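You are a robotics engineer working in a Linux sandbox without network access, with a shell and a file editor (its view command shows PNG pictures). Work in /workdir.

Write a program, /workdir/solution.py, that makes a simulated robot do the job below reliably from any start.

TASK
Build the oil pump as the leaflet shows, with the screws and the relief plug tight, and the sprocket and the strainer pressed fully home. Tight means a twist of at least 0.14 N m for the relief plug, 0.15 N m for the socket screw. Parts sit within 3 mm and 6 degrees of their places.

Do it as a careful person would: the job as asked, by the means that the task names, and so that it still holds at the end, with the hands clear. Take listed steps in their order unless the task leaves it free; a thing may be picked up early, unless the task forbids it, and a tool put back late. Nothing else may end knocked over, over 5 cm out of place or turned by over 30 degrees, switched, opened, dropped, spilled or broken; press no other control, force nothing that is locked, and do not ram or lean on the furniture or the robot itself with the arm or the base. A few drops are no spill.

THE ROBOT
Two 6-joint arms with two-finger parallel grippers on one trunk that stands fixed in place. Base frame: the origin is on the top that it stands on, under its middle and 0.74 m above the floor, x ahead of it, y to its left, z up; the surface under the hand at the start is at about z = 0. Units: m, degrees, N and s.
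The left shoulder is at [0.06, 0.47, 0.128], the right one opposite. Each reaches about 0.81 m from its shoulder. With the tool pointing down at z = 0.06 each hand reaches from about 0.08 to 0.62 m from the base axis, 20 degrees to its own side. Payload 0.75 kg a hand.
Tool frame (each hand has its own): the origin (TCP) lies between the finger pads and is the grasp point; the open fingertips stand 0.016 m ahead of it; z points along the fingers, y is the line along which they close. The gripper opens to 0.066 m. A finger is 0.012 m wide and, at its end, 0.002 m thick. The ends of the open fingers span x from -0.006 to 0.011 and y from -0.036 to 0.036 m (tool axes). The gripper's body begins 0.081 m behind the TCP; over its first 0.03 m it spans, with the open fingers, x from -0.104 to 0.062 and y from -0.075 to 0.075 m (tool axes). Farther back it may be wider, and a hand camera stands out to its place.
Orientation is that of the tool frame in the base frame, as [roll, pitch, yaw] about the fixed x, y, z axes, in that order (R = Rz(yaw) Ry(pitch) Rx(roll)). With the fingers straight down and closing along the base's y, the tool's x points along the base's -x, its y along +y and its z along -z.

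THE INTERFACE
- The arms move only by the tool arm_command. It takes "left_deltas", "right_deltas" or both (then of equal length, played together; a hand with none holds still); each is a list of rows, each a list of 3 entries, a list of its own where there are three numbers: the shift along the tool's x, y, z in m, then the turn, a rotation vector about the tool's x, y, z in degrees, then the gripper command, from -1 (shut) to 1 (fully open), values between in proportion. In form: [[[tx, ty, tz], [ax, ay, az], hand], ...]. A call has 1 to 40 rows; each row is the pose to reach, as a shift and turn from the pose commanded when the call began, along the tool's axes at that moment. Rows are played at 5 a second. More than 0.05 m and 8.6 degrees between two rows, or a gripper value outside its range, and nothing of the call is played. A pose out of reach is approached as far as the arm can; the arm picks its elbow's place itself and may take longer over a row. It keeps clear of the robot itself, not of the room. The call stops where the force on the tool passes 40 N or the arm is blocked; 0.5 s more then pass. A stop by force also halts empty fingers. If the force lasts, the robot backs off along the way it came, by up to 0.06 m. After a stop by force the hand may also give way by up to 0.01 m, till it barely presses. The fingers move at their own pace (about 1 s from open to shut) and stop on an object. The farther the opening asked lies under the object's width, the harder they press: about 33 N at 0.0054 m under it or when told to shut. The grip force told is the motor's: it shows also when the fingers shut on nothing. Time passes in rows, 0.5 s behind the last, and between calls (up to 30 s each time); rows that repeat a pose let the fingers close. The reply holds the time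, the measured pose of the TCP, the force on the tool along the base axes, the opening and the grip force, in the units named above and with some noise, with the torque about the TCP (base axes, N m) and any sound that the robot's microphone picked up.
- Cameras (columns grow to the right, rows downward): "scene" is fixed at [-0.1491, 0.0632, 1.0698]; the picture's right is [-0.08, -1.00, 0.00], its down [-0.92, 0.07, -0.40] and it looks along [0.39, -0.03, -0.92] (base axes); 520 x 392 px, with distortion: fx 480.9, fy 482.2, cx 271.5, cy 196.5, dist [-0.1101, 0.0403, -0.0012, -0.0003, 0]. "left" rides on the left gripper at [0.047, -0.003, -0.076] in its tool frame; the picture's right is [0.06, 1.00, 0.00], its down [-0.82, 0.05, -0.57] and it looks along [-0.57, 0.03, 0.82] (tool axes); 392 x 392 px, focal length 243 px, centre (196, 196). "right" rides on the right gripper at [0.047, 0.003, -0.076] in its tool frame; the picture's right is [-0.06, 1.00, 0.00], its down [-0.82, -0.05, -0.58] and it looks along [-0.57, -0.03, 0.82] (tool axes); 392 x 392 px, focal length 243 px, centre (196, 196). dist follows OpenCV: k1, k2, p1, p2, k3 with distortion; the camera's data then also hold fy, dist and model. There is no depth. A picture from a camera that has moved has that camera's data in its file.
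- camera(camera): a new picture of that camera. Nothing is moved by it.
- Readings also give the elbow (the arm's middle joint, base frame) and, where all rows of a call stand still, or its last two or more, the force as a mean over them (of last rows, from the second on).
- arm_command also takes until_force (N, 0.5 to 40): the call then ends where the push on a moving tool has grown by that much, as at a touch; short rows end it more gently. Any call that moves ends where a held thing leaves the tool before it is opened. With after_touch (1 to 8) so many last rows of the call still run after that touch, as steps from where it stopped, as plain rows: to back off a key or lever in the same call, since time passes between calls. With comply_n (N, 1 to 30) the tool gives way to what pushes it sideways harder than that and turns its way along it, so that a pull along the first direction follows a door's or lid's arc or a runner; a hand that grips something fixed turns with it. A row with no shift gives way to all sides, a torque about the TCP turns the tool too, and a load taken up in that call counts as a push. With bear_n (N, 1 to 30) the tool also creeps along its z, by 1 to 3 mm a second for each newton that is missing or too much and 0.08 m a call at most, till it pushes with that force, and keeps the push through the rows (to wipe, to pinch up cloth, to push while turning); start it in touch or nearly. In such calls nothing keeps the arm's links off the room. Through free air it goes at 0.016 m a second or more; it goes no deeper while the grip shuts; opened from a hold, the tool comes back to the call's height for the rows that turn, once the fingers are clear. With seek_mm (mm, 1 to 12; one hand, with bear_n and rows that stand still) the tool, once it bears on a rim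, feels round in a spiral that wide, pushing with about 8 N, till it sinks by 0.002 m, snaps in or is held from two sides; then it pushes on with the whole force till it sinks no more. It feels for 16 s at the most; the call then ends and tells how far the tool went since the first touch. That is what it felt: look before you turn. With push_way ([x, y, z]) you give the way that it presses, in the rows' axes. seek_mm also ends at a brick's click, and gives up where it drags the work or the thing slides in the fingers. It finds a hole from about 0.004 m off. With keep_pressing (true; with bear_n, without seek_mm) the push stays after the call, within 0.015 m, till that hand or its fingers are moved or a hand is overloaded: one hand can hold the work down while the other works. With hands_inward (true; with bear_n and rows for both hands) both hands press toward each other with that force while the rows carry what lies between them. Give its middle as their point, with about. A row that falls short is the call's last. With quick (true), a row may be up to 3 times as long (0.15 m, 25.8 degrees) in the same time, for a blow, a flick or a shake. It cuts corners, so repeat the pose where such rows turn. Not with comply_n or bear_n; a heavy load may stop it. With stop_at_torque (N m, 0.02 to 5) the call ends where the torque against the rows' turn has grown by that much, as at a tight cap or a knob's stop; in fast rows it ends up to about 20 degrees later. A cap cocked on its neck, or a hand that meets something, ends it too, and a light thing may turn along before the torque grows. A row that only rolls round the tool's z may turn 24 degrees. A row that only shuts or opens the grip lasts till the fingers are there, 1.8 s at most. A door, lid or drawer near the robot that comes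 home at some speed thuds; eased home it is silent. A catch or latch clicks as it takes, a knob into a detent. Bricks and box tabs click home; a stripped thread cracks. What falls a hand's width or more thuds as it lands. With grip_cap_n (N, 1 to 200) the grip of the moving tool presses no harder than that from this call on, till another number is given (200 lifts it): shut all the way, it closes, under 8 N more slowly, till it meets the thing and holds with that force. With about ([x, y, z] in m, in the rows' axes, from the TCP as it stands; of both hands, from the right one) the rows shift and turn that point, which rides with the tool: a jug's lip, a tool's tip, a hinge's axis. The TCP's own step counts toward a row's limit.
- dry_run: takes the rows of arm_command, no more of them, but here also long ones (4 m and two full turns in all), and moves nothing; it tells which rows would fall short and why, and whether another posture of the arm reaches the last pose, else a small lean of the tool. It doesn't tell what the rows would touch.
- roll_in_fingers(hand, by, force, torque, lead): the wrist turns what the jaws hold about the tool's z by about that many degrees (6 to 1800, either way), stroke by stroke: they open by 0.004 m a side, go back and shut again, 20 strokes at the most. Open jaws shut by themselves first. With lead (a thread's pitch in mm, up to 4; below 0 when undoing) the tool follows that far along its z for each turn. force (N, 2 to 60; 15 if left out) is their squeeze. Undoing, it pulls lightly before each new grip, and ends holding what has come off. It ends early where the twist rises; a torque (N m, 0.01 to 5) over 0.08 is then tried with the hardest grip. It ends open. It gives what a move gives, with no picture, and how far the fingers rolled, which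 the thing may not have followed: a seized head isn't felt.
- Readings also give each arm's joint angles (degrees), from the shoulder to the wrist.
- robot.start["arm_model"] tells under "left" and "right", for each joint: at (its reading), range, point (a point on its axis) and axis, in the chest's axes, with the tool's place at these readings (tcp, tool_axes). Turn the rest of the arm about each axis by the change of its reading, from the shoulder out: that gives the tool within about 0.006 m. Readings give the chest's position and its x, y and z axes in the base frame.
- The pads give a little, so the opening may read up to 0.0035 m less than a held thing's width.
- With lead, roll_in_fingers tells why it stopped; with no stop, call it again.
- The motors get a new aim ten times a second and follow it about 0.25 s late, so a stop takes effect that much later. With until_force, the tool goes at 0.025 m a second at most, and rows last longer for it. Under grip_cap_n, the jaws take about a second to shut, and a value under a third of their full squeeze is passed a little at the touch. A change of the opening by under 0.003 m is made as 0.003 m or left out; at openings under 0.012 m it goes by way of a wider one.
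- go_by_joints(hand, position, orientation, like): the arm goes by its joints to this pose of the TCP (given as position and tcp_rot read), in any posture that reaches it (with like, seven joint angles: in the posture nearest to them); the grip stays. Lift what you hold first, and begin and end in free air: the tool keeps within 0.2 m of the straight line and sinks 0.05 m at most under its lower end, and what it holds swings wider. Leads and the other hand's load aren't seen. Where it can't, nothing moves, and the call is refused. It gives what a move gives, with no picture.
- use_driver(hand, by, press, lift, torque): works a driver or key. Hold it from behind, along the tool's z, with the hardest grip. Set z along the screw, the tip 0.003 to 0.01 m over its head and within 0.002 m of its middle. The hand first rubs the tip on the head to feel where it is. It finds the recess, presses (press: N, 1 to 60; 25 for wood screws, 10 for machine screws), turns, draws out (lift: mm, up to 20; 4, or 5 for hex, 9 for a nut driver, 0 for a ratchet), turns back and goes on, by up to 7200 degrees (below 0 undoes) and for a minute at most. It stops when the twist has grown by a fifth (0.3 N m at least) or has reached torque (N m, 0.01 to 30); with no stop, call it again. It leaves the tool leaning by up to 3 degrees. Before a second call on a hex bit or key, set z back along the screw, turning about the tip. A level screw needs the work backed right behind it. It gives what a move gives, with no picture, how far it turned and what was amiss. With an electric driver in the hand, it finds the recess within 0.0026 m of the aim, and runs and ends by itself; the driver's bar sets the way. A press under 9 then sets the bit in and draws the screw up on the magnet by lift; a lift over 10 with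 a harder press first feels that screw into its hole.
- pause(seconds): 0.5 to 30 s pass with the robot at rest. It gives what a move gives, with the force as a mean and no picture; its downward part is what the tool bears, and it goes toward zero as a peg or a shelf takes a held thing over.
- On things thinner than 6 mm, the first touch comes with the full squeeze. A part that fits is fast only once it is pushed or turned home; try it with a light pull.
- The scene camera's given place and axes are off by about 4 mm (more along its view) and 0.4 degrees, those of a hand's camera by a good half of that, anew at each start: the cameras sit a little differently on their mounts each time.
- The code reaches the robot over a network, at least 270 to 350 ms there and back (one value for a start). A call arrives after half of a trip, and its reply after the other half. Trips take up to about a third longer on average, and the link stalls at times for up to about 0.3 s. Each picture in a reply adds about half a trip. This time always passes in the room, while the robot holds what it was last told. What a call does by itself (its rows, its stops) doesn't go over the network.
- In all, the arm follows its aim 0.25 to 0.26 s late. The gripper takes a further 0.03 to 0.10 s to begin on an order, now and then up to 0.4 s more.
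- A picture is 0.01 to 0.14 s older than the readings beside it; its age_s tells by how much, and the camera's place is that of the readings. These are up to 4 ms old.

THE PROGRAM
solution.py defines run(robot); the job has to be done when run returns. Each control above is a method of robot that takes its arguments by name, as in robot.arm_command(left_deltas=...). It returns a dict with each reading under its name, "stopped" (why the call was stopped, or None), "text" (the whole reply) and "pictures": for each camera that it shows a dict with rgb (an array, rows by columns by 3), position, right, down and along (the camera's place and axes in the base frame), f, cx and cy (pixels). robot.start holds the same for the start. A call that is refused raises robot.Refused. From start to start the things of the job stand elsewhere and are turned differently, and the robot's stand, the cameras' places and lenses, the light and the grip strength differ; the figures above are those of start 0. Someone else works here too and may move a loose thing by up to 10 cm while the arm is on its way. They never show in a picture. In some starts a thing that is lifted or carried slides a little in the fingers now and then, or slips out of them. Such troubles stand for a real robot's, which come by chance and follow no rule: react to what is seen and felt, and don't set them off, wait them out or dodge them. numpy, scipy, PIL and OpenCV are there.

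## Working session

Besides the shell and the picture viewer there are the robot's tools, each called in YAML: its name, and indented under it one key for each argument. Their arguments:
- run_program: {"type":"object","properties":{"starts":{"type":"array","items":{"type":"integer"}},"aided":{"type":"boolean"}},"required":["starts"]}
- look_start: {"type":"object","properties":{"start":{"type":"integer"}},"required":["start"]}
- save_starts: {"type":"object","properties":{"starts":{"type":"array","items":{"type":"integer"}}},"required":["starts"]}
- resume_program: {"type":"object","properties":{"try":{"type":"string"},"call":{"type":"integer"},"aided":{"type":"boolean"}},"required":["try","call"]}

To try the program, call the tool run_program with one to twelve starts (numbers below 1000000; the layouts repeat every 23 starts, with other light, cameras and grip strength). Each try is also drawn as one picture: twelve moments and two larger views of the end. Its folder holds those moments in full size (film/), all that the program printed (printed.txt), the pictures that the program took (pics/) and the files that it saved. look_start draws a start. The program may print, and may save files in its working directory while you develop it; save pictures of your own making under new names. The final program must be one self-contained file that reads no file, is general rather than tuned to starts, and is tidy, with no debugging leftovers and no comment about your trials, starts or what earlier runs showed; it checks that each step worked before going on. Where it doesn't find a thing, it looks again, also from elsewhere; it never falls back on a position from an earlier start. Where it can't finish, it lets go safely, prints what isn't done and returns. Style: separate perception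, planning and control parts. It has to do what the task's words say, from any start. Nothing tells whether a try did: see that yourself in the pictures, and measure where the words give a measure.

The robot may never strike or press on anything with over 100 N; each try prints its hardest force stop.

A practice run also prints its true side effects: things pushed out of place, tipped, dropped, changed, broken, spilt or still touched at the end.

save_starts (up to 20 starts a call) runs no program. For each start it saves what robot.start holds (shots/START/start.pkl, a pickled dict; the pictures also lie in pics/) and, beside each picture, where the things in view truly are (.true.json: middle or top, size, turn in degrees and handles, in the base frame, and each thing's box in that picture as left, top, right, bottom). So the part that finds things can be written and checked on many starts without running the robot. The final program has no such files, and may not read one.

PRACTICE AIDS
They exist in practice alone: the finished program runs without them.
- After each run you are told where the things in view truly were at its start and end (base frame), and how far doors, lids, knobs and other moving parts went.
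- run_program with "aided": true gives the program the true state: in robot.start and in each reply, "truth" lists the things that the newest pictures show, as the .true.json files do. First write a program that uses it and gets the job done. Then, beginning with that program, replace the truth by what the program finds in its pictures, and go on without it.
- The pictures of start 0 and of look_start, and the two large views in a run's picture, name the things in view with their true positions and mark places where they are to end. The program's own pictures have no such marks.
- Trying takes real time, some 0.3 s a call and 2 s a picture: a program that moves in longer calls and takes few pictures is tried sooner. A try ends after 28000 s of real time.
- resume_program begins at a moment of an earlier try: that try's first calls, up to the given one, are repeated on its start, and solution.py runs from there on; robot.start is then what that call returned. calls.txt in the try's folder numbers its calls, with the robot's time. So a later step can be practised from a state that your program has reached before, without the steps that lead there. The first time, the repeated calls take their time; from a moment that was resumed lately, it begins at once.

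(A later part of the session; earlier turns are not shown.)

```bash
cd /workdir; cat src/00_head.py src/10_geom.py src/20_shape.py src/30_things.py
```

```text
"""Builds the gear oil pump of the leaflet with two soft-jointed arms.

Parts of the program, in order: geometry helpers, shapes of the things, perception, arm control,
planning, and the assembly steps. Lengths are in mm and angles in degrees, except at the robot's interface.
"""
import cv2
import numpy as np
from scipy.ndimage import map_coordinates
from scipy.spatial import ConvexHull

# ---------------------------------------------------------------------------------------------------------
# Geometry helpers
# ---------------------------------------------------------------------------------------------------------

UP = np.array([0.0, 0.0, 1.0])


def rotation(vector):
    """Rotation matrix of a rotation vector in degrees."""
    return cv2.Rodrigues(np.radians(np.asarray(vector, float)))[0]


def rotation_vector(R):
    axis = np.array([R[2, 1] - R[1, 2], R[0, 2] - R[2, 0], R[1, 0] - R[0, 1]]) / 2
    sine, cosine = np.linalg.norm(axis), (np.trace(R) - 1) / 2
    if sine < 1e-7:
        return np.degrees(axis if cosine > 0 else cv2.Rodrigues(R)[0].ravel())
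    return axis / sine * np.degrees(np.arctan2(sine, cosine))


def nearest_rotation(M):
    u, _, vt = np.linalg.svd(M)
    return u @ vt


def pose(p=(0, 0, 0), R=None):
    T = np.eye(4)
    T[:3, 3] = p
    if R is not None:
        T[:3, :3] = R
    return T


def flat_pose(x, y, z=0.0, yaw=0.0):
    return pose((x, y, z), rotation((0, 0, yaw)))


def inverse(T):
    return pose(-T[:3, :3].T @ T[:3, 3], T[:3, :3].T)


def apply(T, points):
    return np.asarray(points, float) @ T[:3, :3].T + T[:3, 3]


def shifted(T, shift):
    return pose(T[:3, 3] + shift, T[:3, :3])


def nudged(T, step):
    """The pose shifted by step[:3] and turned about its own origin by step[3:], both in the outer frame."""
    return pose(T[:3, 3] + step[:3], rotation(step[3:]) @ T[:3, :3])


def difference(A, B):
    """The step that takes B to A."""
    return np.r_[A[:3, 3] - B[:3, 3], rotation_vector(A[:3, :3] @ B[:3, :3].T)]


def yaw_of(T):
    return np.degrees(np.arctan2(T[1, 0] - T[0, 1], T[0, 0] + T[1, 1]))


def tilt_of(T):
    return np.degrees(np.arccos(np.clip(T[2, 2], -1, 1)))


def wrapped(angle, period=360.0):
    return (angle + period / 2) % period - period / 2


def heading(angle):
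    return np.array([np.cos(np.radians(angle)), np.sin(np.radians(angle)), 0.0])


def unit(v):
    return v / np.maximum(np.linalg.norm(v, axis=-1, keepdims=True), 1e-9)


def arc(x, y, r, start=0.0, end=360.0, count=None):
    """Points on a circle's arc, counterclockwise."""
    count = count or max(3, int(abs(end - start) / 360 * max(24, 3 * r)) + 1)
    a = np.radians(np.linspace(start, end, count))
    return np.c_[x + r * np.cos(a), y + r * np.sin(a)]


def rectangle(hx, hy, r=0.0, x=0.0, y=0.0):
    """A closed counterclockwise outline with corners of radius r."""
    corners = [arc(x + sx * (hx - r), y + sy * (hy - r), r, a, a + 90, 7 if r else 1)
               for sx, sy, a in ((1, 1, 0), (-1, 1, 90), (-1, -1, 180), (1, -1, 270))]
    return np.vstack(corners + [corners[0][:1]])


# ---------------------------------------------------------------------------------------------------------
# Shapes: what a thing hides, and which of its edges show in which colour channel
# ---------------------------------------------------------------------------------------------------------

BRIGHT, BLUE, RED, GOLD, GREEN, ANY = range(6)


class Shape:
    """A rigid thing as convex solids, edge samples and upright cylinder walls, in its own frame.

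    An edge sample has a point, a tangent, an outward direction, a colour channel, a sign that is +1 where
    the channel is higher on the inner side, and a flag for edges that show only where they face away.
    """

    def __init__(self):
        self.solids = []
        self.samples = np.zeros((0, 12))
        self.walls = []

    def hull(self, points):
        points = np.asarray(points, float)
        planes = np.unique(ConvexHull(points).equations.round(4), axis=0)
        self.solids.append((points, planes))
        return self

    def prism(self, outline, z0, z1):
        return self.hull([(x, y, z) for x, y in outline for z in (z0, z1)])

    def cylinder(self, x, y, r, z0, z1):
        return self.prism(arc(x, y, r, count=17), z0, z1)

    def edge(self, outline, z, channel, sign, spacing=2.0, count=None, far_only=False):
        """Samples a level edge whose inner side lies to the left."""
        outline = np.asarray(outline, float)
        steps = np.diff(outline, axis=0)
        along = np.r_[0, np.cumsum(np.linalg.norm(steps, axis=1))]
        count = count or max(2, int(along[-1] / spacing))
        s = (np.arange(count) + 0.5) / count * along[-1]
        points = np.c_[np.interp(s, along, outline[:, 0]), np.interp(s, along, outline[:, 1]), np.full(count, z)]
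        tangent = np.c_[unit(steps[np.searchsorted(along, s) - 1]), np.zeros(count)]
        rows = np.c_[points, tangent, np.cross(tangent, UP), np.tile((channel, sign, far_only), (count, 1))]
        self.samples = np.vstack([self.samples, rows])
        return self

    def line(self, a, b, outward, channel, sign, count):
        """Samples a straight edge that runs in any direction."""
        a, b = np.asarray(a, float), np.asarray(b, float)
        points = a + (np.arange(count)[:, None] + 0.5) / count * (b - a)
        rest = np.tile([*unit(b - a), *outward, channel, sign, 0], (count, 1))
        self.samples = np.vstack([self.samples, np.c_[points, rest]])
        return self

    def ring(self, x, y, r, z, channel, sign, count=24, far_only=False):
        return self.edge(arc(x, y, r, count=3 * count + 1), z, channel, sign, count=count, far_only=far_only)

    def hole(self, x, y, r, z, count=20):
        return self.ring(x, y, r, z, BRIGHT, -1, count)

    def wall(self, x, y, r, z0, z1, channel, sign):
        self.walls.append((x, y, r, z0, z1, channel, sign))
        return self

    def edges_from(self, eye):
        """All edge samples, with the outlines that the round walls have from this point of view."""
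        rows = [self.samples]
        for x, y, r, z0, z1, channel, sign in self.walls:
            to_eye = eye[:2] - (x, y)
            bearing = np.degrees(np.arctan2(to_eye[1], to_eye[0]))
            spread = np.degrees(np.arccos(min(r / max(np.linalg.norm(to_eye), 1e-6), 1.0)))
            for side in (-1, 1):
                out = heading(bearing + side * spread)
                for z in np.linspace(z0, z1, max(3, int((z1 - z0) / 1.2))):
                    rows.append([[x + r * out[0], y + r * out[1], z, *UP, *out, channel, sign, 0]])
        return np.vstack(rows)

    def hides(self, eye, points):
        """Which of the points lie behind or inside the thing, all in its own frame."""
        hidden = np.zeros(len(points), bool)
        rays = points - eye
        for _, planes in self.solids:
            height = planes[:, :3] @ eye + planes[:, 3]
            rate = rays @ planes[:, :3].T
            rate[np.abs(rate) < 1e-9] = 1e-9
            crossing = -height / rate
            enter = np.where(rate < 0, crossing, 0.0).max(axis=1)
            leave = np.where(rate > 0, crossing, 1.0).min(axis=1)
            hidden |= np.maximum(enter, 0.0) < np.minimum(leave, 1.0) - 1e-4
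        return hidden


# ---------------------------------------------------------------------------------------------------------
# The things of the job, each in its own frame: origin under its middle, z up
# ---------------------------------------------------------------------------------------------------------

PLATE_TOP, BODY_TOP, POCKET_FLOOR, COLLAR_TOP, TRAY_TOP = 8.0, 51.5, 27.0, 63.5, 14.7
SHAFT_AT, IDLER_AT, STRAINER_AT, RELIEF_AT = (0, 16.1), (0, -16.1), (0, 78), (0, -78)
DOWELS_AT = [(-31, 16), (31, -16)]
SCREWS_AT = [(29, 45), (-29, -45), (-29, 45), (29, -45)]


def body_shape():
    """The pump body on its blue plate."""
    s = Shape().prism(rectangle(70, 115), 0, PLATE_TOP).prism(rectangle(42, 58, 12.3), PLATE_TOP, BODY_TOP)
    s.edge(rectangle(69.8, 114.7), 0, BLUE, 1, 3.0).edge(rectangle(69.8, 114.7), PLATE_TOP, BLUE, 1, 3.0, far_only=True)
    for x in (-58, 58):
        for y in (-103, 103):
            s.cylinder(x, y, 7.2, PLATE_TOP, 15.5).ring(x, y, 8.3, 9.0, BLUE, -1, 16)
    flank = np.vstack([[(19, -58)], arc(29.7, -45.7, 12.3, 270, 360), arc(29.7, 45.7, 12.3, 0, 90), [(19, 58)]])
    lobe = np.vstack([[(16, 58)], arc(0, 78, 16, 0, 180), [(-16, 58)]])
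    for side in (1, -1):
        s.prism(lobe * side, PLATE_TOP, BODY_TOP).edge(lobe * side, PLATE_TOP, BLUE, -1, 3.0)
        s.edge(flank * side, BODY_TOP, BRIGHT, 1).edge(flank * side, PLATE_TOP, BLUE, -1, 3.0)
        s.edge(arc(*SHAFT_AT, 19.9, -25, 205) * side, BODY_TOP, BRIGHT, -1)
    for x, y in SCREWS_AT + DOWELS_AT:
        s.hole(x, y, 4.05, BODY_TOP, 16)
    s.edge(lobe, BODY_TOP, BRIGHT, 1).hole(*STRAINER_AT, 8.45, BODY_TOP, 24)
    s.cylinder(*RELIEF_AT, 15, BODY_TOP, COLLAR_TOP).ring(*RELIEF_AT, 15.1, COLLAR_TOP, BRIGHT, 1, 30)
    return s.hole(*RELIEF_AT, 6.9, COLLAR_TOP)


def tray_shape(half_width):
    s = Shape().prism(rectangle(90, half_width), 0, 3.6).prism(rectangle(70, half_width), 0, TRAY_TOP)
    s.edge(rectangle(90, half_width), 0, RED, 1, 2.5)
    for side in (1, -1):
        end = np.array([(72, -half_width), (90, -half_width), (90, half_width), (72, half_width)])
        s.edge(end * side, 3.6, RED, 1, 2.5, far_only=True)
        s.edge(np.array([(67, half_width), (-67, half_width)]) * side, TRAY_TOP, RED, 1, 2.5, far_only=True)
        s.cylinder(80 * side, 0, 7.2, 0, 11).ring(80 * side, 0, 8.3, 4.6, RED, -1)
    return s


def gripper_shape(opening):
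    """The gripper in the tool's frame; its edges are those of the fingers that the hand camera sees."""
    s = Shape()
    for side in (1, -1):
        def section(half, inner, outer, z):
            return [(x, side * (opening / 2 + y), z) for x in (-half, half) for y in (inner, outer)]

        s.hull(section(3.5, 0, 2.2, 16) + section(16, 3.4, 17, -18))
        s.hull(section(16, 3.4, 17, -18) + section(27, 6.5, 24, -46))
        s.hull(section(27, 6.5, 24, -46) + section(28, 7, 29, -56) + section(24, 7, 29, -81))
        for a, b, outward, count in (((7.73, 3.44, 14), (14.31, 16.93, -18), (1, 0, 0.3), 40),
                                     ((-3.13, 0.26, 14), (-20.89, 5.19, -35), (0, -side, 0), 50),
                                     ((2.2, 0.08, 16.23), (-2.2, 0.08, 16.23), (0, -side, 0), 8)):
            ends = (np.array([a, b]) + (0, opening / 2, 0)) * (1, side, 1)
            s.line(*ends, outward, BRIGHT, -1, count)
    return s
```

```bash
cd /workdir; cat src/40_view.py src/45_fit.py
```

```text
# ---------------------------------------------------------------------------------------------------------
# Perception: pictures and edge fitting
# ---------------------------------------------------------------------------------------------------------

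class View:
    """One picture with its lens, split into the colour channels that the edge search uses."""

    MIX = np.array([[0.33, 0.45, 0.22], [-0.8, 0.0, 0.8], [1.0, -1.0, 0.0], [0.4, 0.3, -0.7], [-1.0, 1.0, 0.0]])

    def __init__(self, picture):
        self.rgb = np.asarray(picture["rgb"], np.float32)
        self.focal = np.array([picture["f"], picture.get("fy", picture["f"])], float)
        self.centre = np.array([picture["cx"], picture["cy"]], float) - 0.5
        self.dist = np.asarray(picture.get("dist", np.zeros(5)), float)
        axes = np.array([picture["right"], picture["down"], picture["along"]]).T
        self.told_pose = pose(np.asarray(picture["position"]) * 1000, nearest_rotation(axes))
        self.smooth = cv2.GaussianBlur(self.rgb, (0, 0), 0.6)
        self.height, self.width = self.rgb.shape[:2]
        self.free = np.ones((self.height, self.width), np.uint8)

    def project(self, points):
        """Pixels of points given in the camera's frame."""
        x = points[..., :2] / np.maximum(points[..., 2:], 1.0)
        if self.dist.any():
            k1, k2, p1, p2, k3 = self.dist
            r2 = np.minimum((x ** 2).sum(-1, keepdims=True), 2.0)
            cross = 2 * x[..., :1] * x[..., 1:]
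            x = x * (1 + r2 * (k1 + r2 * (k2 + r2 * k3))) + cross * (p1, p2) + (r2 + 2 * x ** 2) * (p2, p1)
        return x * self.focal + self.centre

    def rays(self, pixels):
        """Directions of pixels in the camera's frame."""
        K = np.array([[self.focal[0], 0, self.centre[0]], [0, self.focal[1], self.centre[1]], [0, 0, 1]])
        x = cv2.undistortPoints(np.asarray(pixels, float).reshape(-1, 1, 2), K, self.dist).reshape(-1, 2)
        return np.c_[x, np.ones(len(x))]

    def silhouette(self, shape, in_camera, margin=0):
        mask = np.zeros_like(self.free)
        for points, _ in shape.solids:
            pixels = self.project(apply(in_camera, points)).clip(-2000, 2000)
            cv2.fillConvexPoly(mask, cv2.convexHull(np.int32(pixels.round())), 1)
        if margin:
            mask = cv2.dilate(mask, cv2.getStructuringElement(cv2.MORPH_ELLIPSE, (2 * margin + 1,) * 2))
        return mask

    def is_free(self, pixels, free=None):
        free = self.free if free is None else free
        column, row = np.int32(pixels[..., 0].round()), np.int32(pixels[..., 1].round())
        inside = (column >= 3) & (column < self.width - 3) & (row >= 3) & (row < self.height - 3)
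        return inside & (free[row.clip(0, self.height - 1), column.clip(0, self.width - 1)] > 0)

    def colours(self, pixels):
        flat = pixels.reshape(-1, 2)
        values = [map_coordinates(self.smooth[..., c], (flat[:, 1], flat[:, 0]), order=1, mode="nearest")
                  for c in range(3)]
        return np.stack(values, -1).reshape(pixels.shape[:-1] + (3,))

    def place_edges(self, edges, in_camera):
        """Pixels of edge samples and their outward normals in the picture."""
        points = apply(in_camera, edges[:, :3])
        pixels = self.project(points)
        tangent = unit(self.project(points + 0.1 * edges[:, 3:6] @ in_camera[:3, :3].T) - pixels)
        outward = self.project(points + 0.1 * edges[:, 6:9] @ in_camera[:3, :3].T) - pixels
        normals = np.c_[tangent[:, 1], -tangent[:, 0]]
        return pixels, normals * np.sign((normals * outward).sum(1) + 1e-12)[:, None]

    def edge_responses(self, edges, pixels, normals, reach, step=0.5):
        """How much each place along each normal looks like the wanted edge: (offsets, responses)."""
        offsets = np.arange(-reach - 1, reach + 1.01, step)
        sideways = np.array([-0.8, 0.8])[:, None, None, None] * np.c_[-normals[:, 1], normals[:, 0]][:, None]
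        colours = self.colours(pixels[:, None] + offsets[:, None] * normals[:, None] + sideways).mean(0)
        gap = int(round(1 / step))
        drop = colours[:, :-2 * gap] - colours[:, 2 * gap:]
        channel, sign = edges[:, 9].astype(int), edges[:, 10:11]
        response = np.einsum("nkc,nc->nk", drop, self.MIX[np.minimum(channel, GREEN)])
        response = np.where(sign == 0, np.abs(response), response * sign)
        response[channel == ANY] = np.linalg.norm(drop[channel == ANY], axis=2) / 1.5
        return offsets[gap:-gap], response

    def find_edges(self, edges, pixels, normals, reach):
        """The offset along each normal to the likeliest edge, and that edge's contrast."""
        offsets, response = self.edge_responses(edges, pixels, normals, reach)
        mid = response[:, 1:-1]
        peaks = (mid >= response[:, :-2]) & (mid > response[:, 2:])
        merit = np.where(peaks, np.sqrt(np.maximum(mid, 0)), 0) * np.exp(-0.5 * (offsets[1:-1] / reach) ** 2)
        rows, best = np.arange(len(edges)), merit.argmax(1) + 1
        a, b, c = response[rows, best - 1], response[rows, best], response[rows, best + 1]
        fraction = np.clip(0.5 * (a - c) / np.minimum(a - 2 * b + c, -1e-6), -0.5, 0.5)
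        return offsets[best] + fraction * (offsets[1] - offsets[0]), np.where(merit.max(1) > 0, b, 0.0)


class Thing:
    """A shape, where it is believed to be, and how well that is known (an information matrix of its pose)."""

    def __init__(self, name, shape, at=None, spread=None):
        self.name, self.shape = name, shape
        self.pose = np.eye(4) if at is None else at
        self.information = None if spread is None else information_of(spread)


def information_of(spread):
    return np.diag(1.0 / np.asarray(spread, float) ** 2)


def visible_edges(view, camera, things, blockers=()):
    """The edge samples of each thing, in its own frame, that this camera pose can see."""
    eye, found = camera[:3, 3], []
    for thing in things:
        local_eye = apply(inverse(thing.pose), eye)
        edges = thing.shape.edges_from(local_eye)
        points = apply(inverse(camera) @ thing.pose, edges[:, :3])
        faces_away = ((local_eye - edges[:, :3]) * edges[:, 6:9]).sum(1) < 0
        found.append(edges[view.is_free(view.project(points)) & (points[:, 2] > 20) & (faces_away | (edges[:, 11] == 0))])
    probes = np.vstack([apply(t.pose, e[:, :3] + 0.7 * e[:, 6:9] + 0.5 * UP) for t, e in zip(things, found)])
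    seen = np.ones(len(probes), bool)
    for thing in [*things, *blockers]:
        back = inverse(thing.pose)
        seen[seen] = ~thing.shape.hides(apply(back, eye), apply(back, probes[seen]))
    return [e[keep] for e, keep in zip(found, np.split(seen, np.cumsum([len(e) for e in found])[:-1]))]


class Fit:
    """Moves the camera, some things, or both, till their edges lie on those of the picture."""

    EDGE_NOISE = 0.8
    MIN_CONTRAST = 7.0

    def __init__(self, view, camera, things, camera_information=None, moving=(), blockers=()):
        self.view, self.camera, self.blockers = view, camera, blockers
        self.things = [Thing(t.name, t.shape, t.pose) for t in things]
        self.moving = [things.index(t) for t in moving]
        self.priors = [(t.pose, t.information) for t in moving]
        self.priors.append((camera, information_of([1e-4] * 6) if camera_information is None else camera_information))
        self.bloom = 0.0
        self.covariance, self.matched, self.expected = None, {}, {}

    def run(self, reaches):
        edges = None
        for turn, reach in enumerate(reaches):
            if edges is None or turn == len(reaches) // 2:
                edges = visible_edges(self.view, self.camera, self.things, self.blockers)
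            self.improve(edges, reach)
        return self

    def improve(self, edges, reach):
        size = 6 * len(self.priors) + 1
        rows, offsets, weights = [np.zeros((0, size))], [[]], [[]]
        for index, (thing, own) in enumerate(zip(self.things, edges)):
            self.expected[thing.name], self.matched[thing.name] = len(own), 0
            if not len(own):
                continue
            in_camera = inverse(self.camera) @ thing.pose
            pixels, normals = self.view.place_edges(own, in_camera)
            swell = own[:, 10] * (own[:, 9] == BRIGHT)
            offset, contrast = self.view.find_edges(own, pixels + normals * (self.bloom * swell)[:, None], normals, reach)
            seen = apply(in_camera, own[:, :3])
            pull = np.c_[normals, -(normals * seen[:, :2]).sum(1) / seen[:, 2]] * self.view.focal[0] / seen[:, 2:]
            pull, points = pull @ self.camera[:3, :3].T, apply(thing.pose, own[:, :3])
            J = np.zeros((len(own), size))
            J[:, -7:-1] = -np.c_[pull, np.radians(np.cross(points - self.camera[:3, 3], pull))]
            J[:, -1] = swell
            if index in self.moving:
                k = 6 * self.moving.index(index)
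                J[:, k:k + 6] = np.c_[pull, np.radians(np.cross(points - thing.pose[:3, 3], pull))]
            strong = contrast > self.MIN_CONTRAST
            self.matched[thing.name] = int((strong & (np.abs(offset) < 0.8)).sum())
            rows.append(J)
            offsets.append(offset)
            weights.append(strong * np.minimum(contrast / 30, 1))
        self.solve(np.vstack(rows), np.concatenate(offsets), np.concatenate(weights) / self.EDGE_NOISE ** 2, reach)

    def solve(self, J, offsets, weights, reach):
        poses = [self.things[i].pose for i in self.moving] + [self.camera]
        prior, pull = np.zeros((J.shape[1],) * 2), np.zeros(J.shape[1])
        for k, (now, (before, information)) in enumerate(zip(poses, self.priors)):
            block = slice(6 * k, 6 * k + 6)
            prior[block, block], pull[block] = information, information @ difference(before, now)
        prior[-1, -1] = 1 / 0.15 ** 2
        pull[-1] = -prior[-1, -1] * self.bloom
        step = np.zeros(J.shape[1])
        for scale in (1.0, 0.5, 0.3, 0.25):
            w = weights / (1 + ((offsets - J @ step) / max(scale * reach, 0.45)) ** 2)
            H = prior + J.T @ (J * w[:, None])
            step = np.linalg.solve(H, pull + J.T @ (w * offsets))
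        for k, index in enumerate(self.moving):
            self.things[index].pose = nudged(poses[k], step[6 * k:6 * k + 6])
        self.camera, self.bloom = nudged(self.camera, step[-7:-1]), self.bloom + step[-1]
        self.covariance = np.linalg.inv(H)

    def share(self, *things):
        """Which part of the edges that should show was found, of the given things or of all."""
        names = [t.name for t in things or self.things]
        return sum(self.matched[n] for n in names) / max(sum(self.expected[n] for n in names), 1)

    def count(self):
        return sum(self.matched.values())

    def pose_of(self, thing):
        return next(t.pose for t in self.things if t.name == thing.name)

    def covariance_of(self, thing):
        k = 6 * [self.things[i].name for i in self.moving].index(thing.name)
        return self.covariance[k:k + 6, k:k + 6]


def edge_evidence(view, edges, pixels, normals, blur):
    """How well blurred edges support each of many placements (pixels: placements by samples by 2)."""
    soft = cv2.GaussianBlur(view.rgb, (0, 0), blur)
    channels = np.concatenate([soft @ view.MIX.T.astype(np.float32), soft.mean(2, keepdims=True)], axis=2)
    slope_y, slope_x = np.gradient(channels, axis=(0, 1))
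    column = np.int32(pixels[..., 0] + 0.5).clip(0, view.width - 1)
    row = np.int32(pixels[..., 1] + 0.5).clip(0, view.height - 1)
    channel, sign = edges[:, 9].astype(int), edges[:, 10]
    drop = -(slope_x[row, column, channel] * normals[..., 0] + slope_y[row, column, channel] * normals[..., 1])
    drop = np.where(sign == 0, np.abs(drop), drop * sign)
    return (np.tanh(np.maximum(drop, 0) * blur / 12) * view.is_free(pixels)).mean(-1)


def best_apart(candidates, scores, distance, count):
    """Indices of the best candidates that differ from each other by more than the distance."""
    scores, chosen = scores.astype(float), []
    while len(chosen) < count and np.isfinite(scores).any():
        chosen.append(int(scores.argmax()))
        scores[np.abs(candidates - candidates[chosen[-1]]).max(1) <= distance] = -np.inf
    return chosen


def likely_turns(view, camera, things, span, count):
    """Camera poses, turned by up to span from the given one, from which the things' edges show best."""
    edges = visible_edges(view, camera, things)
    local = [apply(inverse(camera) @ t.pose, e[:, :3]) for t, e in zip(things, edges)]
    normals = [view.place_edges(e, inverse(camera) @ t.pose)[1] for t, e in zip(things, edges)]
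    if sum(map(len, edges)) < 30:
        return []
    some = slice(None, None, max(1, sum(map(len, edges)) // 200))
    edges, local, normals = (np.vstack(a)[some] for a in (edges, local, normals))
    pan, roll = np.arange(-span, span + 0.1, 0.7), np.arange(-0.7 * span, 0.7 * span + 0.1, 1.4)
    turns = np.array([(a, b, c) for a in pan for b in pan for c in roll])
    matrices = np.array([rotation(t) for t in turns])
    scores = edge_evidence(view, edges, view.project((local @ matrices).astype(np.float32)), normals, 2.5)
    return [camera @ pose(R=matrices[i]) for i in best_apart(turns, scores, 1.5, count)]
```

```bash
cd /workdir; cat dev/lib.py dev/mont.py dev/base0.py dev/kin.py dev/cal.py; cat dev/an1.py
```

```text
import sys, pickle, glob, time, json, os; sys.path.insert(0,'/workdir/dev')
from mont import *
for f in sorted(glob.glob('/workdir/src/*.py')): exec(compile(open(f).read(),f,'exec'))
np.set_printoptions(precision=2,suppress=True,linewidth=190)
from scipy.spatial.transform import Rotation as Rot
def told_tool(r,side): return pose(np.array(r[side+'_position'])*1000,Rot.from_euler('xyz',r[side+'_tcp_rot'],degrees=True).as_matrix())
def overlay(view,camera,things,blockers=(),scale=2,mask=True):
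    im=cv2.resize(view.rgb.astype(np.uint8),None,fx=scale,fy=scale,interpolation=cv2.INTER_CUBIC)
    if mask:
        cs,_=cv2.findContours(cv2.resize(view.free,None,fx=scale,fy=scale,interpolation=0),cv2.RETR_LIST,cv2.CHAIN_APPROX_SIMPLE); cv2.drawContours(im,cs,-1,(0,200,255),1)
    for t,e in zip(things,visible_edges(view,camera,things,blockers)):
        if not len(e): continue
        px,nr=view.place_edges(e,inverse(camera)@t.pose); off,c=view.find_edges(e,px,nr,2)
        for p,g in zip(px,(c>7)&(np.abs(off)<0.8)):
            cv2.circle(im,tuple(int(v) for v in ((p+0.5)*scale-0.5)*16),14,(0,255,0) if g else (255,0,255),-1,cv2.LINE_AA,4)
    return im
import cv2, numpy as np
def mont(ims, path, cols=3, scale=1.0, labels=None):
    out=[]
    for i,im in enumerate(ims):
        im=np.ascontiguousarray(im[:,:,::-1]) if im.ndim==3 else cv2.cvtColor(im,cv2.COLOR_GRAY2BGR)
        if scale!=1: im=cv2.resize(im,None,fx=scale,fy=scale,interpolation=cv2.INTER_CUBIC if scale>1 else cv2.INTER_AREA)
        cv2.putText(im,str(labels[i] if labels else i),(4,16),0,0.55,(0,255,255),1,cv2.LINE_AA)
        out.append(im)
    H=max(o.shape[0] for o in out); W=max(o.shape[1] for o in out)
    out=[cv2.copyMakeBorder(o,0,H-o.shape[0],0,W-o.shape[1],cv2.BORDER_CONSTANT) for o in out]
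    while len(out)%cols: out.append(np.zeros_like(out[0]))
    cv2.imwrite(path,np.vstack([np.hstack(out[i:i+cols]) for i in range(0,len(out),cols)]))
def plot(series, w=460, h=300, title=''):
    """series: list of (x,y) ; returns rgb"""
    im=np.full((h,w,3),255,np.uint8)
    X=np.concatenate([np.ravel(s[0]) for s in series]); Y=np.concatenate([np.ravel(s[1]) for s in series])
    x0,x1,y0,y1=X.min(),X.max()+1e-9,Y.min(),Y.max()+1e-9
    f=lambda x,y:(int(45+(x-x0)/(x1-x0)*(w-55)),int(h-20-(y-y0)/(y1-y0)*(h-45)))
    for k in np.linspace(0,1,5):
        y=y0+k*(y1-y0); cv2.line(im,f(x0,y),f(x1,y),(225,225,225)); cv2.putText(im,'%.2f'%y,(0,f(x0,y)[1]),0,0.38,(0,0,0),1,cv2.LINE_AA)
        x=x0+k*(x1-x0); cv2.putText(im,'%.1f'%x,(f(x,y0)[0]-18,h-4),0,0.38,(0,0,0),1,cv2.LINE_AA)
    C=[(200,0,0),(0,0,220),(0,150,0),(200,120,0),(150,0,150),(0,150,150),(0,0,0)]
    for i,(x,y) in enumerate(series):
        P=[f(a,b) for a,b in zip(x,y)]
        for a,b in zip(P,P[1:]): cv2.line(im,a,b,C[i%7],1,cv2.LINE_AA)
        for a in P: cv2.circle(im,a,2,C[i%7],-1)
    cv2.putText(im,title,(60,14),0,0.45,(0,0,0),1,cv2.LINE_AA)
    return im
import numpy as np, cv2, time, os, sys, json, pickle
from scipy.spatial.transform import Rotation as Rot

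def rpy(r): return Rot.from_euler('xyz', r, degrees=True).as_matrix()
def rotv(v): return Rot.from_rotvec(np.radians(v)).as_matrix()
def logr(R): return np.degrees(Rot.from_matrix(R).as_rotvec())
DOWN = np.diag([-1.0, 1.0, -1.0])
def down(yaw=0, pitch=0): return rotv([0,0,yaw]) @ rotv([0,-pitch,0]) @ DOWN

class Arm:
    def __init__(s, robot, side):
        s.robot, s.side = robot, side
        s.take(robot.start)
        s.cp, s.cR = s.p.copy(), s.R.copy()
        s.g = 1.0
    def take(s, r):
        s.r = r
        s.p = np.array(r[s.side+'_position']); s.R = rpy(r[s.side+'_tcp_rot'])
    def move(s, p, R=None, g=None, step=0.03, astep=8.0, hold=0, **kw):
        p = np.array(p, float); R = s.cR if R is None else R
        g = s.g if g is None else g
        while True:
            d = s.cR.T @ (p - s.cp); a = logr(s.cR.T @ R)
            n = max(1, int(np.ceil(max(np.linalg.norm(d)/step, np.linalg.norm(a)/astep))))
            m = min(n, 40-hold)
            rows = [[list(d*i/n), list(a*i/n), g] for i in range(1, m+1)]
            rows += [rows[-1]]*hold
            r = s.robot.arm_command(**{s.side+'_deltas': rows}, **kw)
            s.cp = s.cp + s.cR @ (d*m/n); s.cR = s.cR @ rotv(a*m/n); s.g = g
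            s.take(r)
            if m == n or r['stopped']: return r
JOINTS = [0, 1, 3, 4, 5, 6]
class Kin:
    """Serial chain from the arm model; mm and degrees."""
    def __init__(s, model, chest):
        s.at = np.array(model['at'])[JOINTS]
        s.pt = np.array(model['point'])[JOINTS]*1000 + chest
        ax = np.array(model['axis'])[JOINTS]; s.ax = ax/np.linalg.norm(ax,axis=1)[:,None]
        s.p0 = np.array(model['tcp'])*1000 + chest
        u,_,vt = np.linalg.svd(np.array(model['tool_axes']).T); s.R0 = u@vt
    def fk(s, q, jac=False):
        R = np.eye(3); t = np.zeros(3); A=[]; P=[]
        for j in range(6):
            A.append(R@s.ax[j]); P.append(R@s.pt[j]+t)
            Rj = cv2.Rodrigues(s.ax[j]*np.radians(q[j]-s.at[j]))[0]
            t = R@(s.pt[j]-Rj@s.pt[j])+t; R = R@Rj
        p = R@s.p0+t; R = R@s.R0
        if not jac: return p,R
        A=np.array(A); P=np.array(P)
        return p,R,np.vstack([np.cross(A,p-P).T*np.pi/180, A.T])
    def ik(s, p, R, q):
        q = np.array(q,float)
        for _ in range(30):
            pp,RR,J = s.fk(q,True)
            e = np.r_[p-pp, logr(R@RR.T)]
            if np.abs(e).max()<1e-3: break
            dq = np.linalg.solve(J.T@J+1e-6*np.eye(6), J.T@e)
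            q += dq*min(1,20/np.abs(dq).max())
        return q
import sys, pickle; sys.path.insert(0,'dev')
from mont import *
for f in ('00_head','10_geom','20_shape','40_view'): exec(open(f'src/{f}.py').read())
np.set_printoptions(precision=2,suppress=True,linewidth=170)
def visible(view, items, cam, occl=None):
    """items: list of (shape, pose). returns world edges + keep mask"""
    rows=[]
    for sh,T in items:
        e=sh.edges_from(apply(inverse(T),cam[:3,3])).copy()
        e[:,:3]=apply(T,e[:,:3]); e[:,3:6]=e[:,3:6]@T[:3,:3].T; e[:,6:9]=e[:,6:9]@T[:3,:3].T; rows.append(e)
    e=np.vstack(rows)
    if occl is False: return e
    px,n=view.place_edges(e,inverse(cam))
    keep=view.is_free(px)&(apply(inverse(cam),e[:,:3])[:,2]>20)
    keep&=(e[:,11]==0)|(((cam[:3,3]-e[:,:3])*e[:,6:9]).sum(1)<0)
    P=e[:,:3]+0.7*e[:,6:9]+0.5*UP
    for sh,T in items:
        Ti=inverse(T); keep[keep]&=~sh.hides(apply(Ti,cam[:3,3]),apply(Ti,P[keep]))
    return e,keep
def dark_mask(view):
    m=(view.smooth.max(2)<70).astype(np.uint8)
    m=cv2.morphologyEx(m,cv2.MORPH_OPEN,np.ones((9,9),np.uint8))
    n,lab=cv2.connectedComponents(m); out=np.zeros_like(m)
    for l in {lab[330,20],lab[330,385],lab[250,30],lab[250,370],lab[385,360],lab[385,5]}-{0}: out|=(lab==l).astype(np.uint8)
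    view.free=1-cv2.dilate(out,np.ones((9,9),np.uint8))
def draw(view,px,n=None,off=None,good=None,scale=3):
    im=cv2.resize(view.rgb.astype(np.uint8),None,fx=scale,fy=scale,interpolation=cv2.INTER_CUBIC)
    for i,p in enumerate(px):
        c=tuple(np.int32(((p+0.5)*scale-0.5)*16))
        cv2.circle(im,c,16,(0,255,0) if good is None or good[i] else (255,0,255),-1,cv2.LINE_AA,4)
    return im
def calibrate(build, D, free, views, cams, reaches=(4,3,2,2), prior=0.3, campri=0.02):
    """build(D)->items"""
    for reach in reaches:
        items=build(D); alt=[]
        for k in free:
            D2=dict(D); D2[k]+=0.02; alt.append(build(D2))
        n=len(free); H=np.eye(n+6*len(views))*1e-4; g=np.zeros(len(H)); H[:n,:n]+=np.eye(n)*prior**2; st=[]
        for i,(v,cam) in enumerate(zip(views,cams)):
            e,keep=visible(v,items,cam); e=e[keep]; ci=inverse(cam)
            px,nr=v.place_edges(e,ci); off,c=v.find_edges(e,px,nr,reach)
            w=(c>8)*np.minimum(c/30,1)/(1+(off/(0.3*reach))**2)
            J=np.zeros((len(e),len(H)))
            for j,it in enumerate(alt):
                e2=visible(v,it,cam,False)[keep]; J[:,j]=((v.project(apply(ci,e2[:,:3]))-px)*nr).sum(1)/0.02
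            for j in range(6):
                s=np.zeros(6); s[j]=0.01
                J[:,n+6*i+j]=((v.project(apply(inverse(nudged(cam,s)),e[:,:3]))-px)*nr).sum(1)/0.01
            H+=J.T@(J*w[:,None]); g+=J.T@(w*off); st.append((np.median(np.abs(off[c>8])),len(e)))
            H[n+6*i:n+6*i+6,n+6*i:n+6*i+6]+=np.eye(6)*campri
        x=np.linalg.solve(H,g)
        for k,d in zip(free,x): D[k]+=d
        for i in range(len(cams)): cams[i]=nudged(cams[i],x[n+6*i:n+6*i+6])
    sd=np.sqrt(np.diag(np.linalg.inv(H)))[:n]*0.4
    print('med',np.array(st)[:,0]); print('; '.join(f'{k} {D[k]:.2f}({s:.2f})' for k,s in zip(free,sd)))
def show(build,D,v,cam,scale=3):
    e,keep=visible(v,build(D),cam); e=e[keep]; px,nr=v.place_edges(e,inverse(cam)); off,c=v.find_edges(e,px,nr,2.5)
    return draw(v,px,good=(c>8)&(np.abs(off)<0.8),scale=scale)
exec(open('dev/lib.py').read())
mounts=pickle.load(open('tmp/cal2.pkl','rb')); res=[]; ims=[]
for s in (3,5,7):
    sh,am,log=pickle.load(open(f'runs/008_start{s}/log.pkl','rb')); sh=sh*1000; sh=np.round(sh/50)*50
    things=[Thing('body',body_shape(),flat_pose(255+sh[0],95+sh[1])),Thing('lt',tray_shape(55),flat_pose(255+sh[0],320+sh[1])),Thing('rt',tray_shape(56),flat_pose(255+sh[0],-140+sh[1]))]
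    t0=time.time()
    for name,side,r,pic,cp,cR in log[10:]:
        v=View(pic); M=mounts[f'{s}{side[0]}']; v.free=1-v.silhouette(gripper_shape(r[side+'_opening']*1000),inverse(M),3)
        T=told_tool(r,side); cam=T@M
        fits=[Fit(v,c,things,information_of([8]*3+[3]*3)).run((9,6,4,3,2,2)) for c in likely_turns(v,cam,things,7,3)]
        f=max(fits,key=Fit.count)
        res.append((s,side,name,r,T,f.camera@inverse(M),f.share(),pic,M))
        if s==3: print(s,side,name,[g.count() for g in fits],round(f.share(),2),difference(f.camera@inverse(M),T),round(f.bloom,2),np.sqrt(np.diag(f.covariance))[:6])
        if s==5 and len(res)%6==0: ims.append(overlay(v,f.camera,f.things,scale=1.5))
    print(time.time()-t0)
pickle.dump(res,open('tmp/an1.pkl','wb')); print(min(x[6] for x in res))
mont(ims,'tmp/a.png',3)
```

View /workdir/start0/pics/000_scene.png

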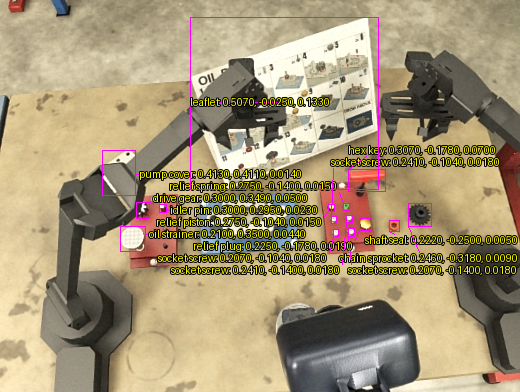

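```bash
cd /workdir; cat dev/exp5.py; ls start0 start0/pics shots/0 shots/0/pics; cat shots/0/pics/000_scene.true.json | head -c 3000
```

```text
def run(robot):
    rng=np.random.default_rng(int(abs(robot.start['left_position'][0])*1e4))
    tr={t['name']:np.array(t['centre']) for t in robot.start['truth']}
    sh=tr['hex key']-[0.307,-0.178,0.07]
    L, R = Arm(robot,'left'), Arm(robot,'right')
    log=[]
    def snap(arm,name,r):
        c = robot.camera(camera=arm.side)
        log.append((name, arm.side, {k:v for k,v in r.items() if k not in('text','truth')}, c['pictures'][arm.side], arm.cp.copy(), arm.cR.copy()))
    R.move([0.2,-0.35,0.27], down())
    L.move([0.2,0.3,0.27], down())
    for arm,y in ((L,0.3),(R,-0.3)):
        arm.move([0.15,y,0.2],down(0,-20))
        for g in (1,0.4,-0.2,-0.65,-1):
            snap(arm,'finger',arm.move(arm.cp,g=g,hold=8))
        arm.move([0.2,y,0.25],down(),g=1)
    B=np.array([0.255,0.095,0])+sh
    for arm,specs in ((L,[(B+[0,0.2,0.15],-90,0),(B+[0,0.2,0.14],-30,10),(B+[-0.03,0.21,0.14],-60,0),(B+[0,0.02,0.13],-60,0),(B+[0,0.02,0.1],-60,0),(B+[0,0.02,0.1],0,0),(B+[0,-0.04,0.1],-90,0),(B+[0,-0.04,0.1],-120,0),(B+[-0.03,0.04,0.1],-60,20)]),
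                      (R,[(B+[-0.03,-0.22,0.17],0,20),(B+[-0.04,-0.22,0.1],0,20),(B+[-0.04,-0.22,0.17],45,0),(B+[0,-0.08,0.15],68,0),(B+[0,-0.08,0.11],68,0),(B+[0,-0.08,0.11],68,20),(B+[0,0.02,0.13],70,25),(B+[0.03,0.045,0.1],70,30)])):
        for p,yaw,pitch in specs:
            snap(arm,'a',arm.move(p,down(yaw,pitch),hold=3))
            d=rng.normal(size=3); d*=0.012/np.linalg.norm(d); d[2]=abs(d[2])
            arm.move(p+d,rotv(rng.normal(size=3)*2)@down(yaw,pitch))
            snap(arm,'b',arm.move(p,down(yaw,pitch),hold=3))
        arm.move(arm.cp+[-0.03,0,0.07])
        arm.move([0.2,0.35 if arm is L else -0.35,0.27], down())
    pickle.dump((sh,robot.start['arm_model'],log),open('log.pkl','wb'))
shots/0:
pics
start.pkl

shots/0/pics:
000_left.json
000_left.png
000_left.true.json
000_right.json
000_right.png
000_right.true.json
000_scene.json
000_scene.png
000_scene.true.json

start0:
pics

start0/pics:
000_left.json
000_left.png
000_right.json
000_right.png
000_scene.json
000_scene.png
{"time_s": 0.0, "things": [{"name": "idler pin", "centre": [0.3, 0.295, 0.023], "size": [0.012, 0.012, 0.037], "yaw": -90.0, "tilt": 0, "foot_top_z": [0.004, 0.041], "box": [159, 204, 166, 212]}, {"name": "drive gear", "centre": [0.3, 0.349, 0.05], "size": [0.038, 0.038, 0.092], "yaw": -90.0, "tilt": 0, "foot_top_z": [0.004, 0.096], "box": [136, 202, 149, 218]}, {"name": "relief piston", "centre": [0.275, -0.104, 0.015], "size": [0.014, 0.014, 0.022], "yaw": -90.0, "tilt": 0, "foot_top_z": [0.004, 0.026], "box": [328, 204, 334, 211]}, {"name": "relief spring", "centre": [0.275, -0.14, 0.015], "size": [0.012, 0.012, 0.021], "yaw": -90.0, "tilt": 0, "foot_top_z": [0.004, 0.025], "box": [343, 203, 349, 210]}, {"name": "pump cover", "centre": [0.413, 0.411, 0.014], "size": [0.116, 0.084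, 0.027], "yaw": -54.0, "tilt": 0, "foot_top_z": [0.0, 0.027], "box": [102, 150, 135, 195]}, {"name": "shaft seal", "centre": [0.222, -0.25, 0.005], "size": [0.024, 0.024, 0.009], "yaw": -102.0, "tilt": 0, "foot_top_z": [0.0, 0.009], "box": [389, 220, 399, 231]}, {"name": "relief plug", "centre": [0.225, -0.178, 0.019], "size": [0.028, 0.024, 0.02], "yaw": -90.0, "tilt": 0, "foot_top_z": [0.009, 0.029], "box": [359, 218, 371, 230]}, {"name": "chain sprocket", "centre": [0.246, -0.318, 0.009], "size": [0.054, 0.054, 0.018], "yaw": -109.0, "tilt": 0, "foot_top_z": [0.0, 0.018], "box": [408, 203, 431, 226]}, {"name": "oil strainer", "centre": [0.21, 0.35, 0.044], "size": [0.05, 0.05, 0.08], "yaw": -90.0, "tilt": 0, "foot_top_z": [0.004, 0.084], "box": [120, 226, 145, 251]}, {"name": "socket screw", "centre": [0.207, -0.14, 0.018], "size": [0.013, 0.013, 0.028], "yaw": -90.0, "tilt": 0, "foot_top_z": [0.004, 0.032], "box": [348, 228, 354, 236]}, {"name": "socket screw", "centre": [0.207, -0.104, 0.018], "size": [0.013, 0.013, 0.028], "yaw": -90.0, "tilt": 0, "foot_top_z": [0.004, 0.032], "box": [333, 229, 338, 236]}, {"name": "socket screw", "centre": [0.241, -0.14, 0.018], "size": [0.013, 0.013, 0.028], "yaw": -90.0, "tilt": 0, "foot_top_z": [0.004, 0.032], "box": [346, 215, 352, 222]}, {"name": "socket screw", "centre": [0.241, -0.104, 0.018], "size": [0.013, 0.013, 0.028], "yaw": -90.0, "tilt": 0, "foot_top_z": [0.004, 0.032], "box": [331, 216, 336, 223]}, {"name": "hex key", "centre": [0.307, -0.178, 0.07], "size": [0.08, 0.018, 0.11], "yaw": -90.0, "tilt": 0, "foot_top_z": [0.015, 0.125], "box": [348, 169, 385, 191]}, {"name": "leaflet", "centre": [0.507, -0.025, 0.133], "size": [0.42, 0.193, 0.265], "yaw": -71.0, "tilt": 0, "foot_top_z": [0.0, 0.265], "box": [190, 17,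 378, 189]}]}
```

```bash
cd /workdir; cat dev/exp3.py; echo ------; cat dev/exp4.py; ls runs/005_start10 runs/006_start10 runs/007_start10; head -c 1500 runs/007_start10/calls.txt
```

```text
def run(robot):
    np.set_printoptions(precision=2,suppress=True,linewidth=160)
    out=[]; pics=[]
    L,Rr=Arm(robot,'left'),Arm(robot,'right')
    Rr.move([0.25,-0.35,0.25], down())
    for A,pos,Rt in ((L,[0.255,0.1,0.11],down()),(Rr,[0.255,0.1,0.11],down(70,30))):
        side=A.side
        K = Kin(robot.start['arm_model'][side],[0,0,128])
        A.move([0.22,pos[1],0.18],Rt)
        A.move(pos,Rt,hold=3)
        q0=K.ik(A.cp*1000,A.cR,np.array(A.r[side+'_joint angles'])[JOINTS])
        for j in range(6):
            st=[0.15,0.2,0.2,0.3,0.3,0.3][j]
            seq=list(range(1,11))+list(range(9,-11,-1))+list(range(-9,1))
            if side=='right': seq=seq[1::2]
            for k in seq:
                q=q0.copy(); q[j]+=st*k
                p,R=K.fk(q); r=A.move(p/1000,R)
                out.append((side,j,q,np.array(r[side+'_joint angles'])[JOINTS],K.ik(A.p*1000,A.R,q),r[side+'_ft_force'],r['clock'],r[side+'_torque']))
        A.move([0.22,pos[1],0.18],Rt)
        A.move([0.22,0.35 if side=='left' else -0.3,0.25],down())
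    pickle.dump(out,open('log.pkl','wb'))
    L.move([0.2,0.25,0.2],down(-90,55))
    for yaw in (0,45,90,180):
        if yaw==180: Rr.move([0.2,-0.05,0.16],down(135))
        r=Rr.move([0.2,-0.05,0.16],down(yaw),hold=3)
        pics.append((r,robot.camera(camera='left')))
    r=Rr.move([0.2,-0.05,0.16],down(90),g=-1,hold=5); pics.append((r,robot.camera(camera='left')))
    r=Rr.move([0.2,-0.05,0.16],down(0),g=-1,hold=5); pics.append((r,robot.camera(camera='left')))
    L.move([0.2,0.09,0.15],down(-90,55))
    for yaw,g in ((0,1),(90,1),(90,-0.4),(0,-1)):
        r=Rr.move([0.2,-0.05,0.16],down(yaw),g=g,hold=6); pics.append((r,robot.camera(camera='left')))
    pickle.dump(pics,open('pics.pkl','wb'))
------
def run(robot):
    out=[]
    L,Rr=Arm(robot,'left'),Arm(robot,'right')
    Rr.move([0.25,-0.35,0.25], down())
    A=L; side='left'; pos=np.array([0.255,0.1,0.11]); Rt=down()
    K = Kin(robot.start['arm_model'][side],[0,0,128])
    A.move([0.22,pos[1],0.18],Rt)
    A.move(pos,Rt)
    def rec(tag,r):
        A.take(r); q=np.array(r[side+'_joint angles'])[JOINTS]
        out.append((tag,A.cp*1000,A.p*1000,K.ik(A.cp*1000,A.cR,q),K.ik(A.p*1000,A.R,q),r[side+'_ft_force'],r['clock'],r[side+'_torque']))
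    for i in range(12): rec('pause',robot.pause(seconds=0.5))
    for i in range(12): rec('zero',A.move(pos))
    for i in range(6): rec('pause10',robot.pause(seconds=10))
    for step in (0.03,0.002,0.0005):
        for i in range(8):
            rec(f'up{step}',A.move(pos+[0,0,0.015],step=step))
            rec(f'dn{step}',A.move(pos,step=step))
    A.move(pos+[0,0,0.03])
    for i in range(40): rec('desc',A.move(pos+[0,0,0.03-0.001*i]))
    A.move(pos+[0,0,0.03])
    for i in range(40): rec('desc2',A.move(pos+[0,0,0.03-0.001*i],step=0.0003))
    A.move(pos)
    for i in range(30): rec('tiny',A.move(pos+[0.0002*i,0.00013*i,0]))
    pickle.dump(out,open('log.pkl','wb'))
runs/005_start10:
calls.txt
film
film.png
pics
printed.txt
solution.py

runs/006_start10:
calls.txt
film
film.png
log.pkl
pics
pics.pkl
printed.txt
solution.py

runs/007_start10:
calls.txt
film
film.png
log.pkl
pics
printed.txt
solution.py
1 1.7 s arm_command
2 3.5 s arm_command
3 4.9 s arm_command
4 6.2 s pause
5 7.5 s pause
6 8.8 s pause
7 10.1 s pause
8 11.4 s pause
9 12.7 s pause
10 14.0 s pause
11 15.3 s pause
12 16.6 s pause
13 17.9 s pause
14 19.2 s pause
15 20.5 s pause
16 21.5 s arm_command
17 22.5 s arm_command
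18 23.6 s arm_command
19 24.6 s arm_command
20 25.6 s arm_command
21 26.6 s arm_command
22 27.6 s arm_command
23 28.6 s arm_command
24 29.6 s arm_command
25 30.6 s arm_command
26 31.6 s arm_command
27 32.6 s arm_command
28 43.4 s pause
29 54.2 s pause
30 65.0 s pause
31 75.8 s pause
32 86.6 s pause
33 97.4 s pause
34 98.4 s arm_command
35 99.4 s arm_command
36 100.5 s arm_command
37 101.5 s arm_command
38 102.5 s arm_command
39 103.5 s arm_command
40 104.5 s arm_command
41 105.5 s arm_command
42 106.5 s arm_command
43 107.5 s arm_command
44 108.5 s arm_command
45 109.5 s arm_command
46 110.5 s arm_command
47 111.5 s arm_command
48 112.5 s arm_command
49 113.5 s arm_command
50 116.0 s arm_command
51 118.4 s arm_command
52 120.8 s arm_command
53 123.2 s arm_command
54 125.6 s arm_command
55 128.0 s arm_command
56 130.4 s arm_command
57 132.9 s arm_command
58 135.2 s arm_command
59 137.6 s arm_command
60 140.0 s arm_command
61 142.5 s arm_command
62 144.9 s arm_command
63 147.4 s arm_command
64 149.8 s arm_command
65 152.1 s arm_command
66 159.0 s arm_command
67 165.8 s arm_command
68 172.7 s arm_command
69 179.5 s arm_command
70 186.3 s arm_command
71 193.1 s arm_command
72 200.0 s arm_command
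73
```

```bash
cd /workdir; python -c "
import pickle,numpy as np
np.set_printoptions(precision=4,suppress=True,linewidth=190)
s=pickle.load(open('shots/0/start.pkl','rb'))
print(s.keys())
for k,v in s['arm_model']['left'].items(): print(k,np.array(v).tolist())
print(s['text'][:1500])
print({k:(v if k!='rgb' else v.shape) for k,v in s['pictures']['left'].items()})
"
```

```text
dict_keys(['stopped', 'text', 'clock', 'left_position', 'left_tcp_rot', 'left_ft_force', 'left_torque', 'left_opening', 'left_finger_force', 'left_joint angles', 'left_elbow', 'right_position', 'right_tcp_rot', 'right_ft_force', 'right_torque', 'right_opening', 'right_finger_force', 'right_joint angles', 'right_elbow', 'chest position', 'chest axes', 'pictures', 'arm_model'])
at [53.89, 27.51, 0.0, 49.41, 0.0, 104.07, 53.55]
range [[-175.0, 175.0], [-104.0, 70.0], [0.0, 0.0], [2.0, 178.0], [-175.0, 175.0], [-105.0, 126.0], [-175.0, 175.0]]
point [[0.06, 0.47, -0.048], [0.06, 0.47, 0.0], [0.06, 0.47, 0.0], [0.1728, 0.3154, 0.2386], [0.2876, 0.158, 0.2839], [0.345, 0.0793, 0.3065], [0.344, 0.0808, 0.2018]]
axis [[0.0, 0.0, -1.0], [0.8078, 0.5894, 0.0], [0.0, 0.0, 0.0], [0.8078, 0.5894, 0.0], [-0.5741, 0.7869, -0.2264], [0.8078, 0.5894, 0.0001], [0.0102, -0.014, 0.9999]]
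slides [False, False, False, False, False, False, False]
tcp [0.3431, 0.0821, 0.1068]
tool_axes [[-0.9999, 0.005, 0.0094], [0.0051, 0.9999, 0.014], [-0.0094, 0.014, -0.9999]]
clock: 0.0
left_position: [0.3431, 0.082, 0.2348]
left_tcp_rot: [179.2, -0.5, 179.7]
left_ft_force: [-0.3, 0.1, 0.9]
left_torque: [-0.01, 0.02, 0.03]
left_opening: 0.0659
left_finger_force: 0.1
left_joint angles: [53.9, 27.5, 0.0, 49.4, 0.0, 104.1, 53.6]
left_elbow: [0.1731, 0.3151, 0.367]
right_position: [0.3368, -0.2469, 0.2363]
right_tcp_rot: [-179.4, -0.7, -179.8]
right_ft_force: [-0.2, -0.2, 0.1]
right_torque: [-0.02, 0.01, -0.04]
right_opening: 0.0659
right_finger_force: 0.1
right_joint angles: [38.9, -0.1, 0.0, 88.6, 0.0, 92.4, 38.6]
right_elbow: [0.106, -0.4329, 0.4279]
chest position: [0.0001, 0.0001, 0.128]
chest axes: [[1.0, -0.0004, 0.0], [0.0004, 1.0, 0.0], [0.0, 0.0, 1.0]]
{'position': array([0.2975, 0.0792, 0.311 ]), 'right': array([-0.0532,  0.9984,  0.0151]), 'down': array([0.822 , 0.0352, 0.5684]), 'along': array([ 0.567 ,  0.0427, -0.8226]), 'f': 242.7, 'cx': 196.0, 'cy': 196.0, 'age_s': 0.025, 'rgb': (392, 392, 3)}
```

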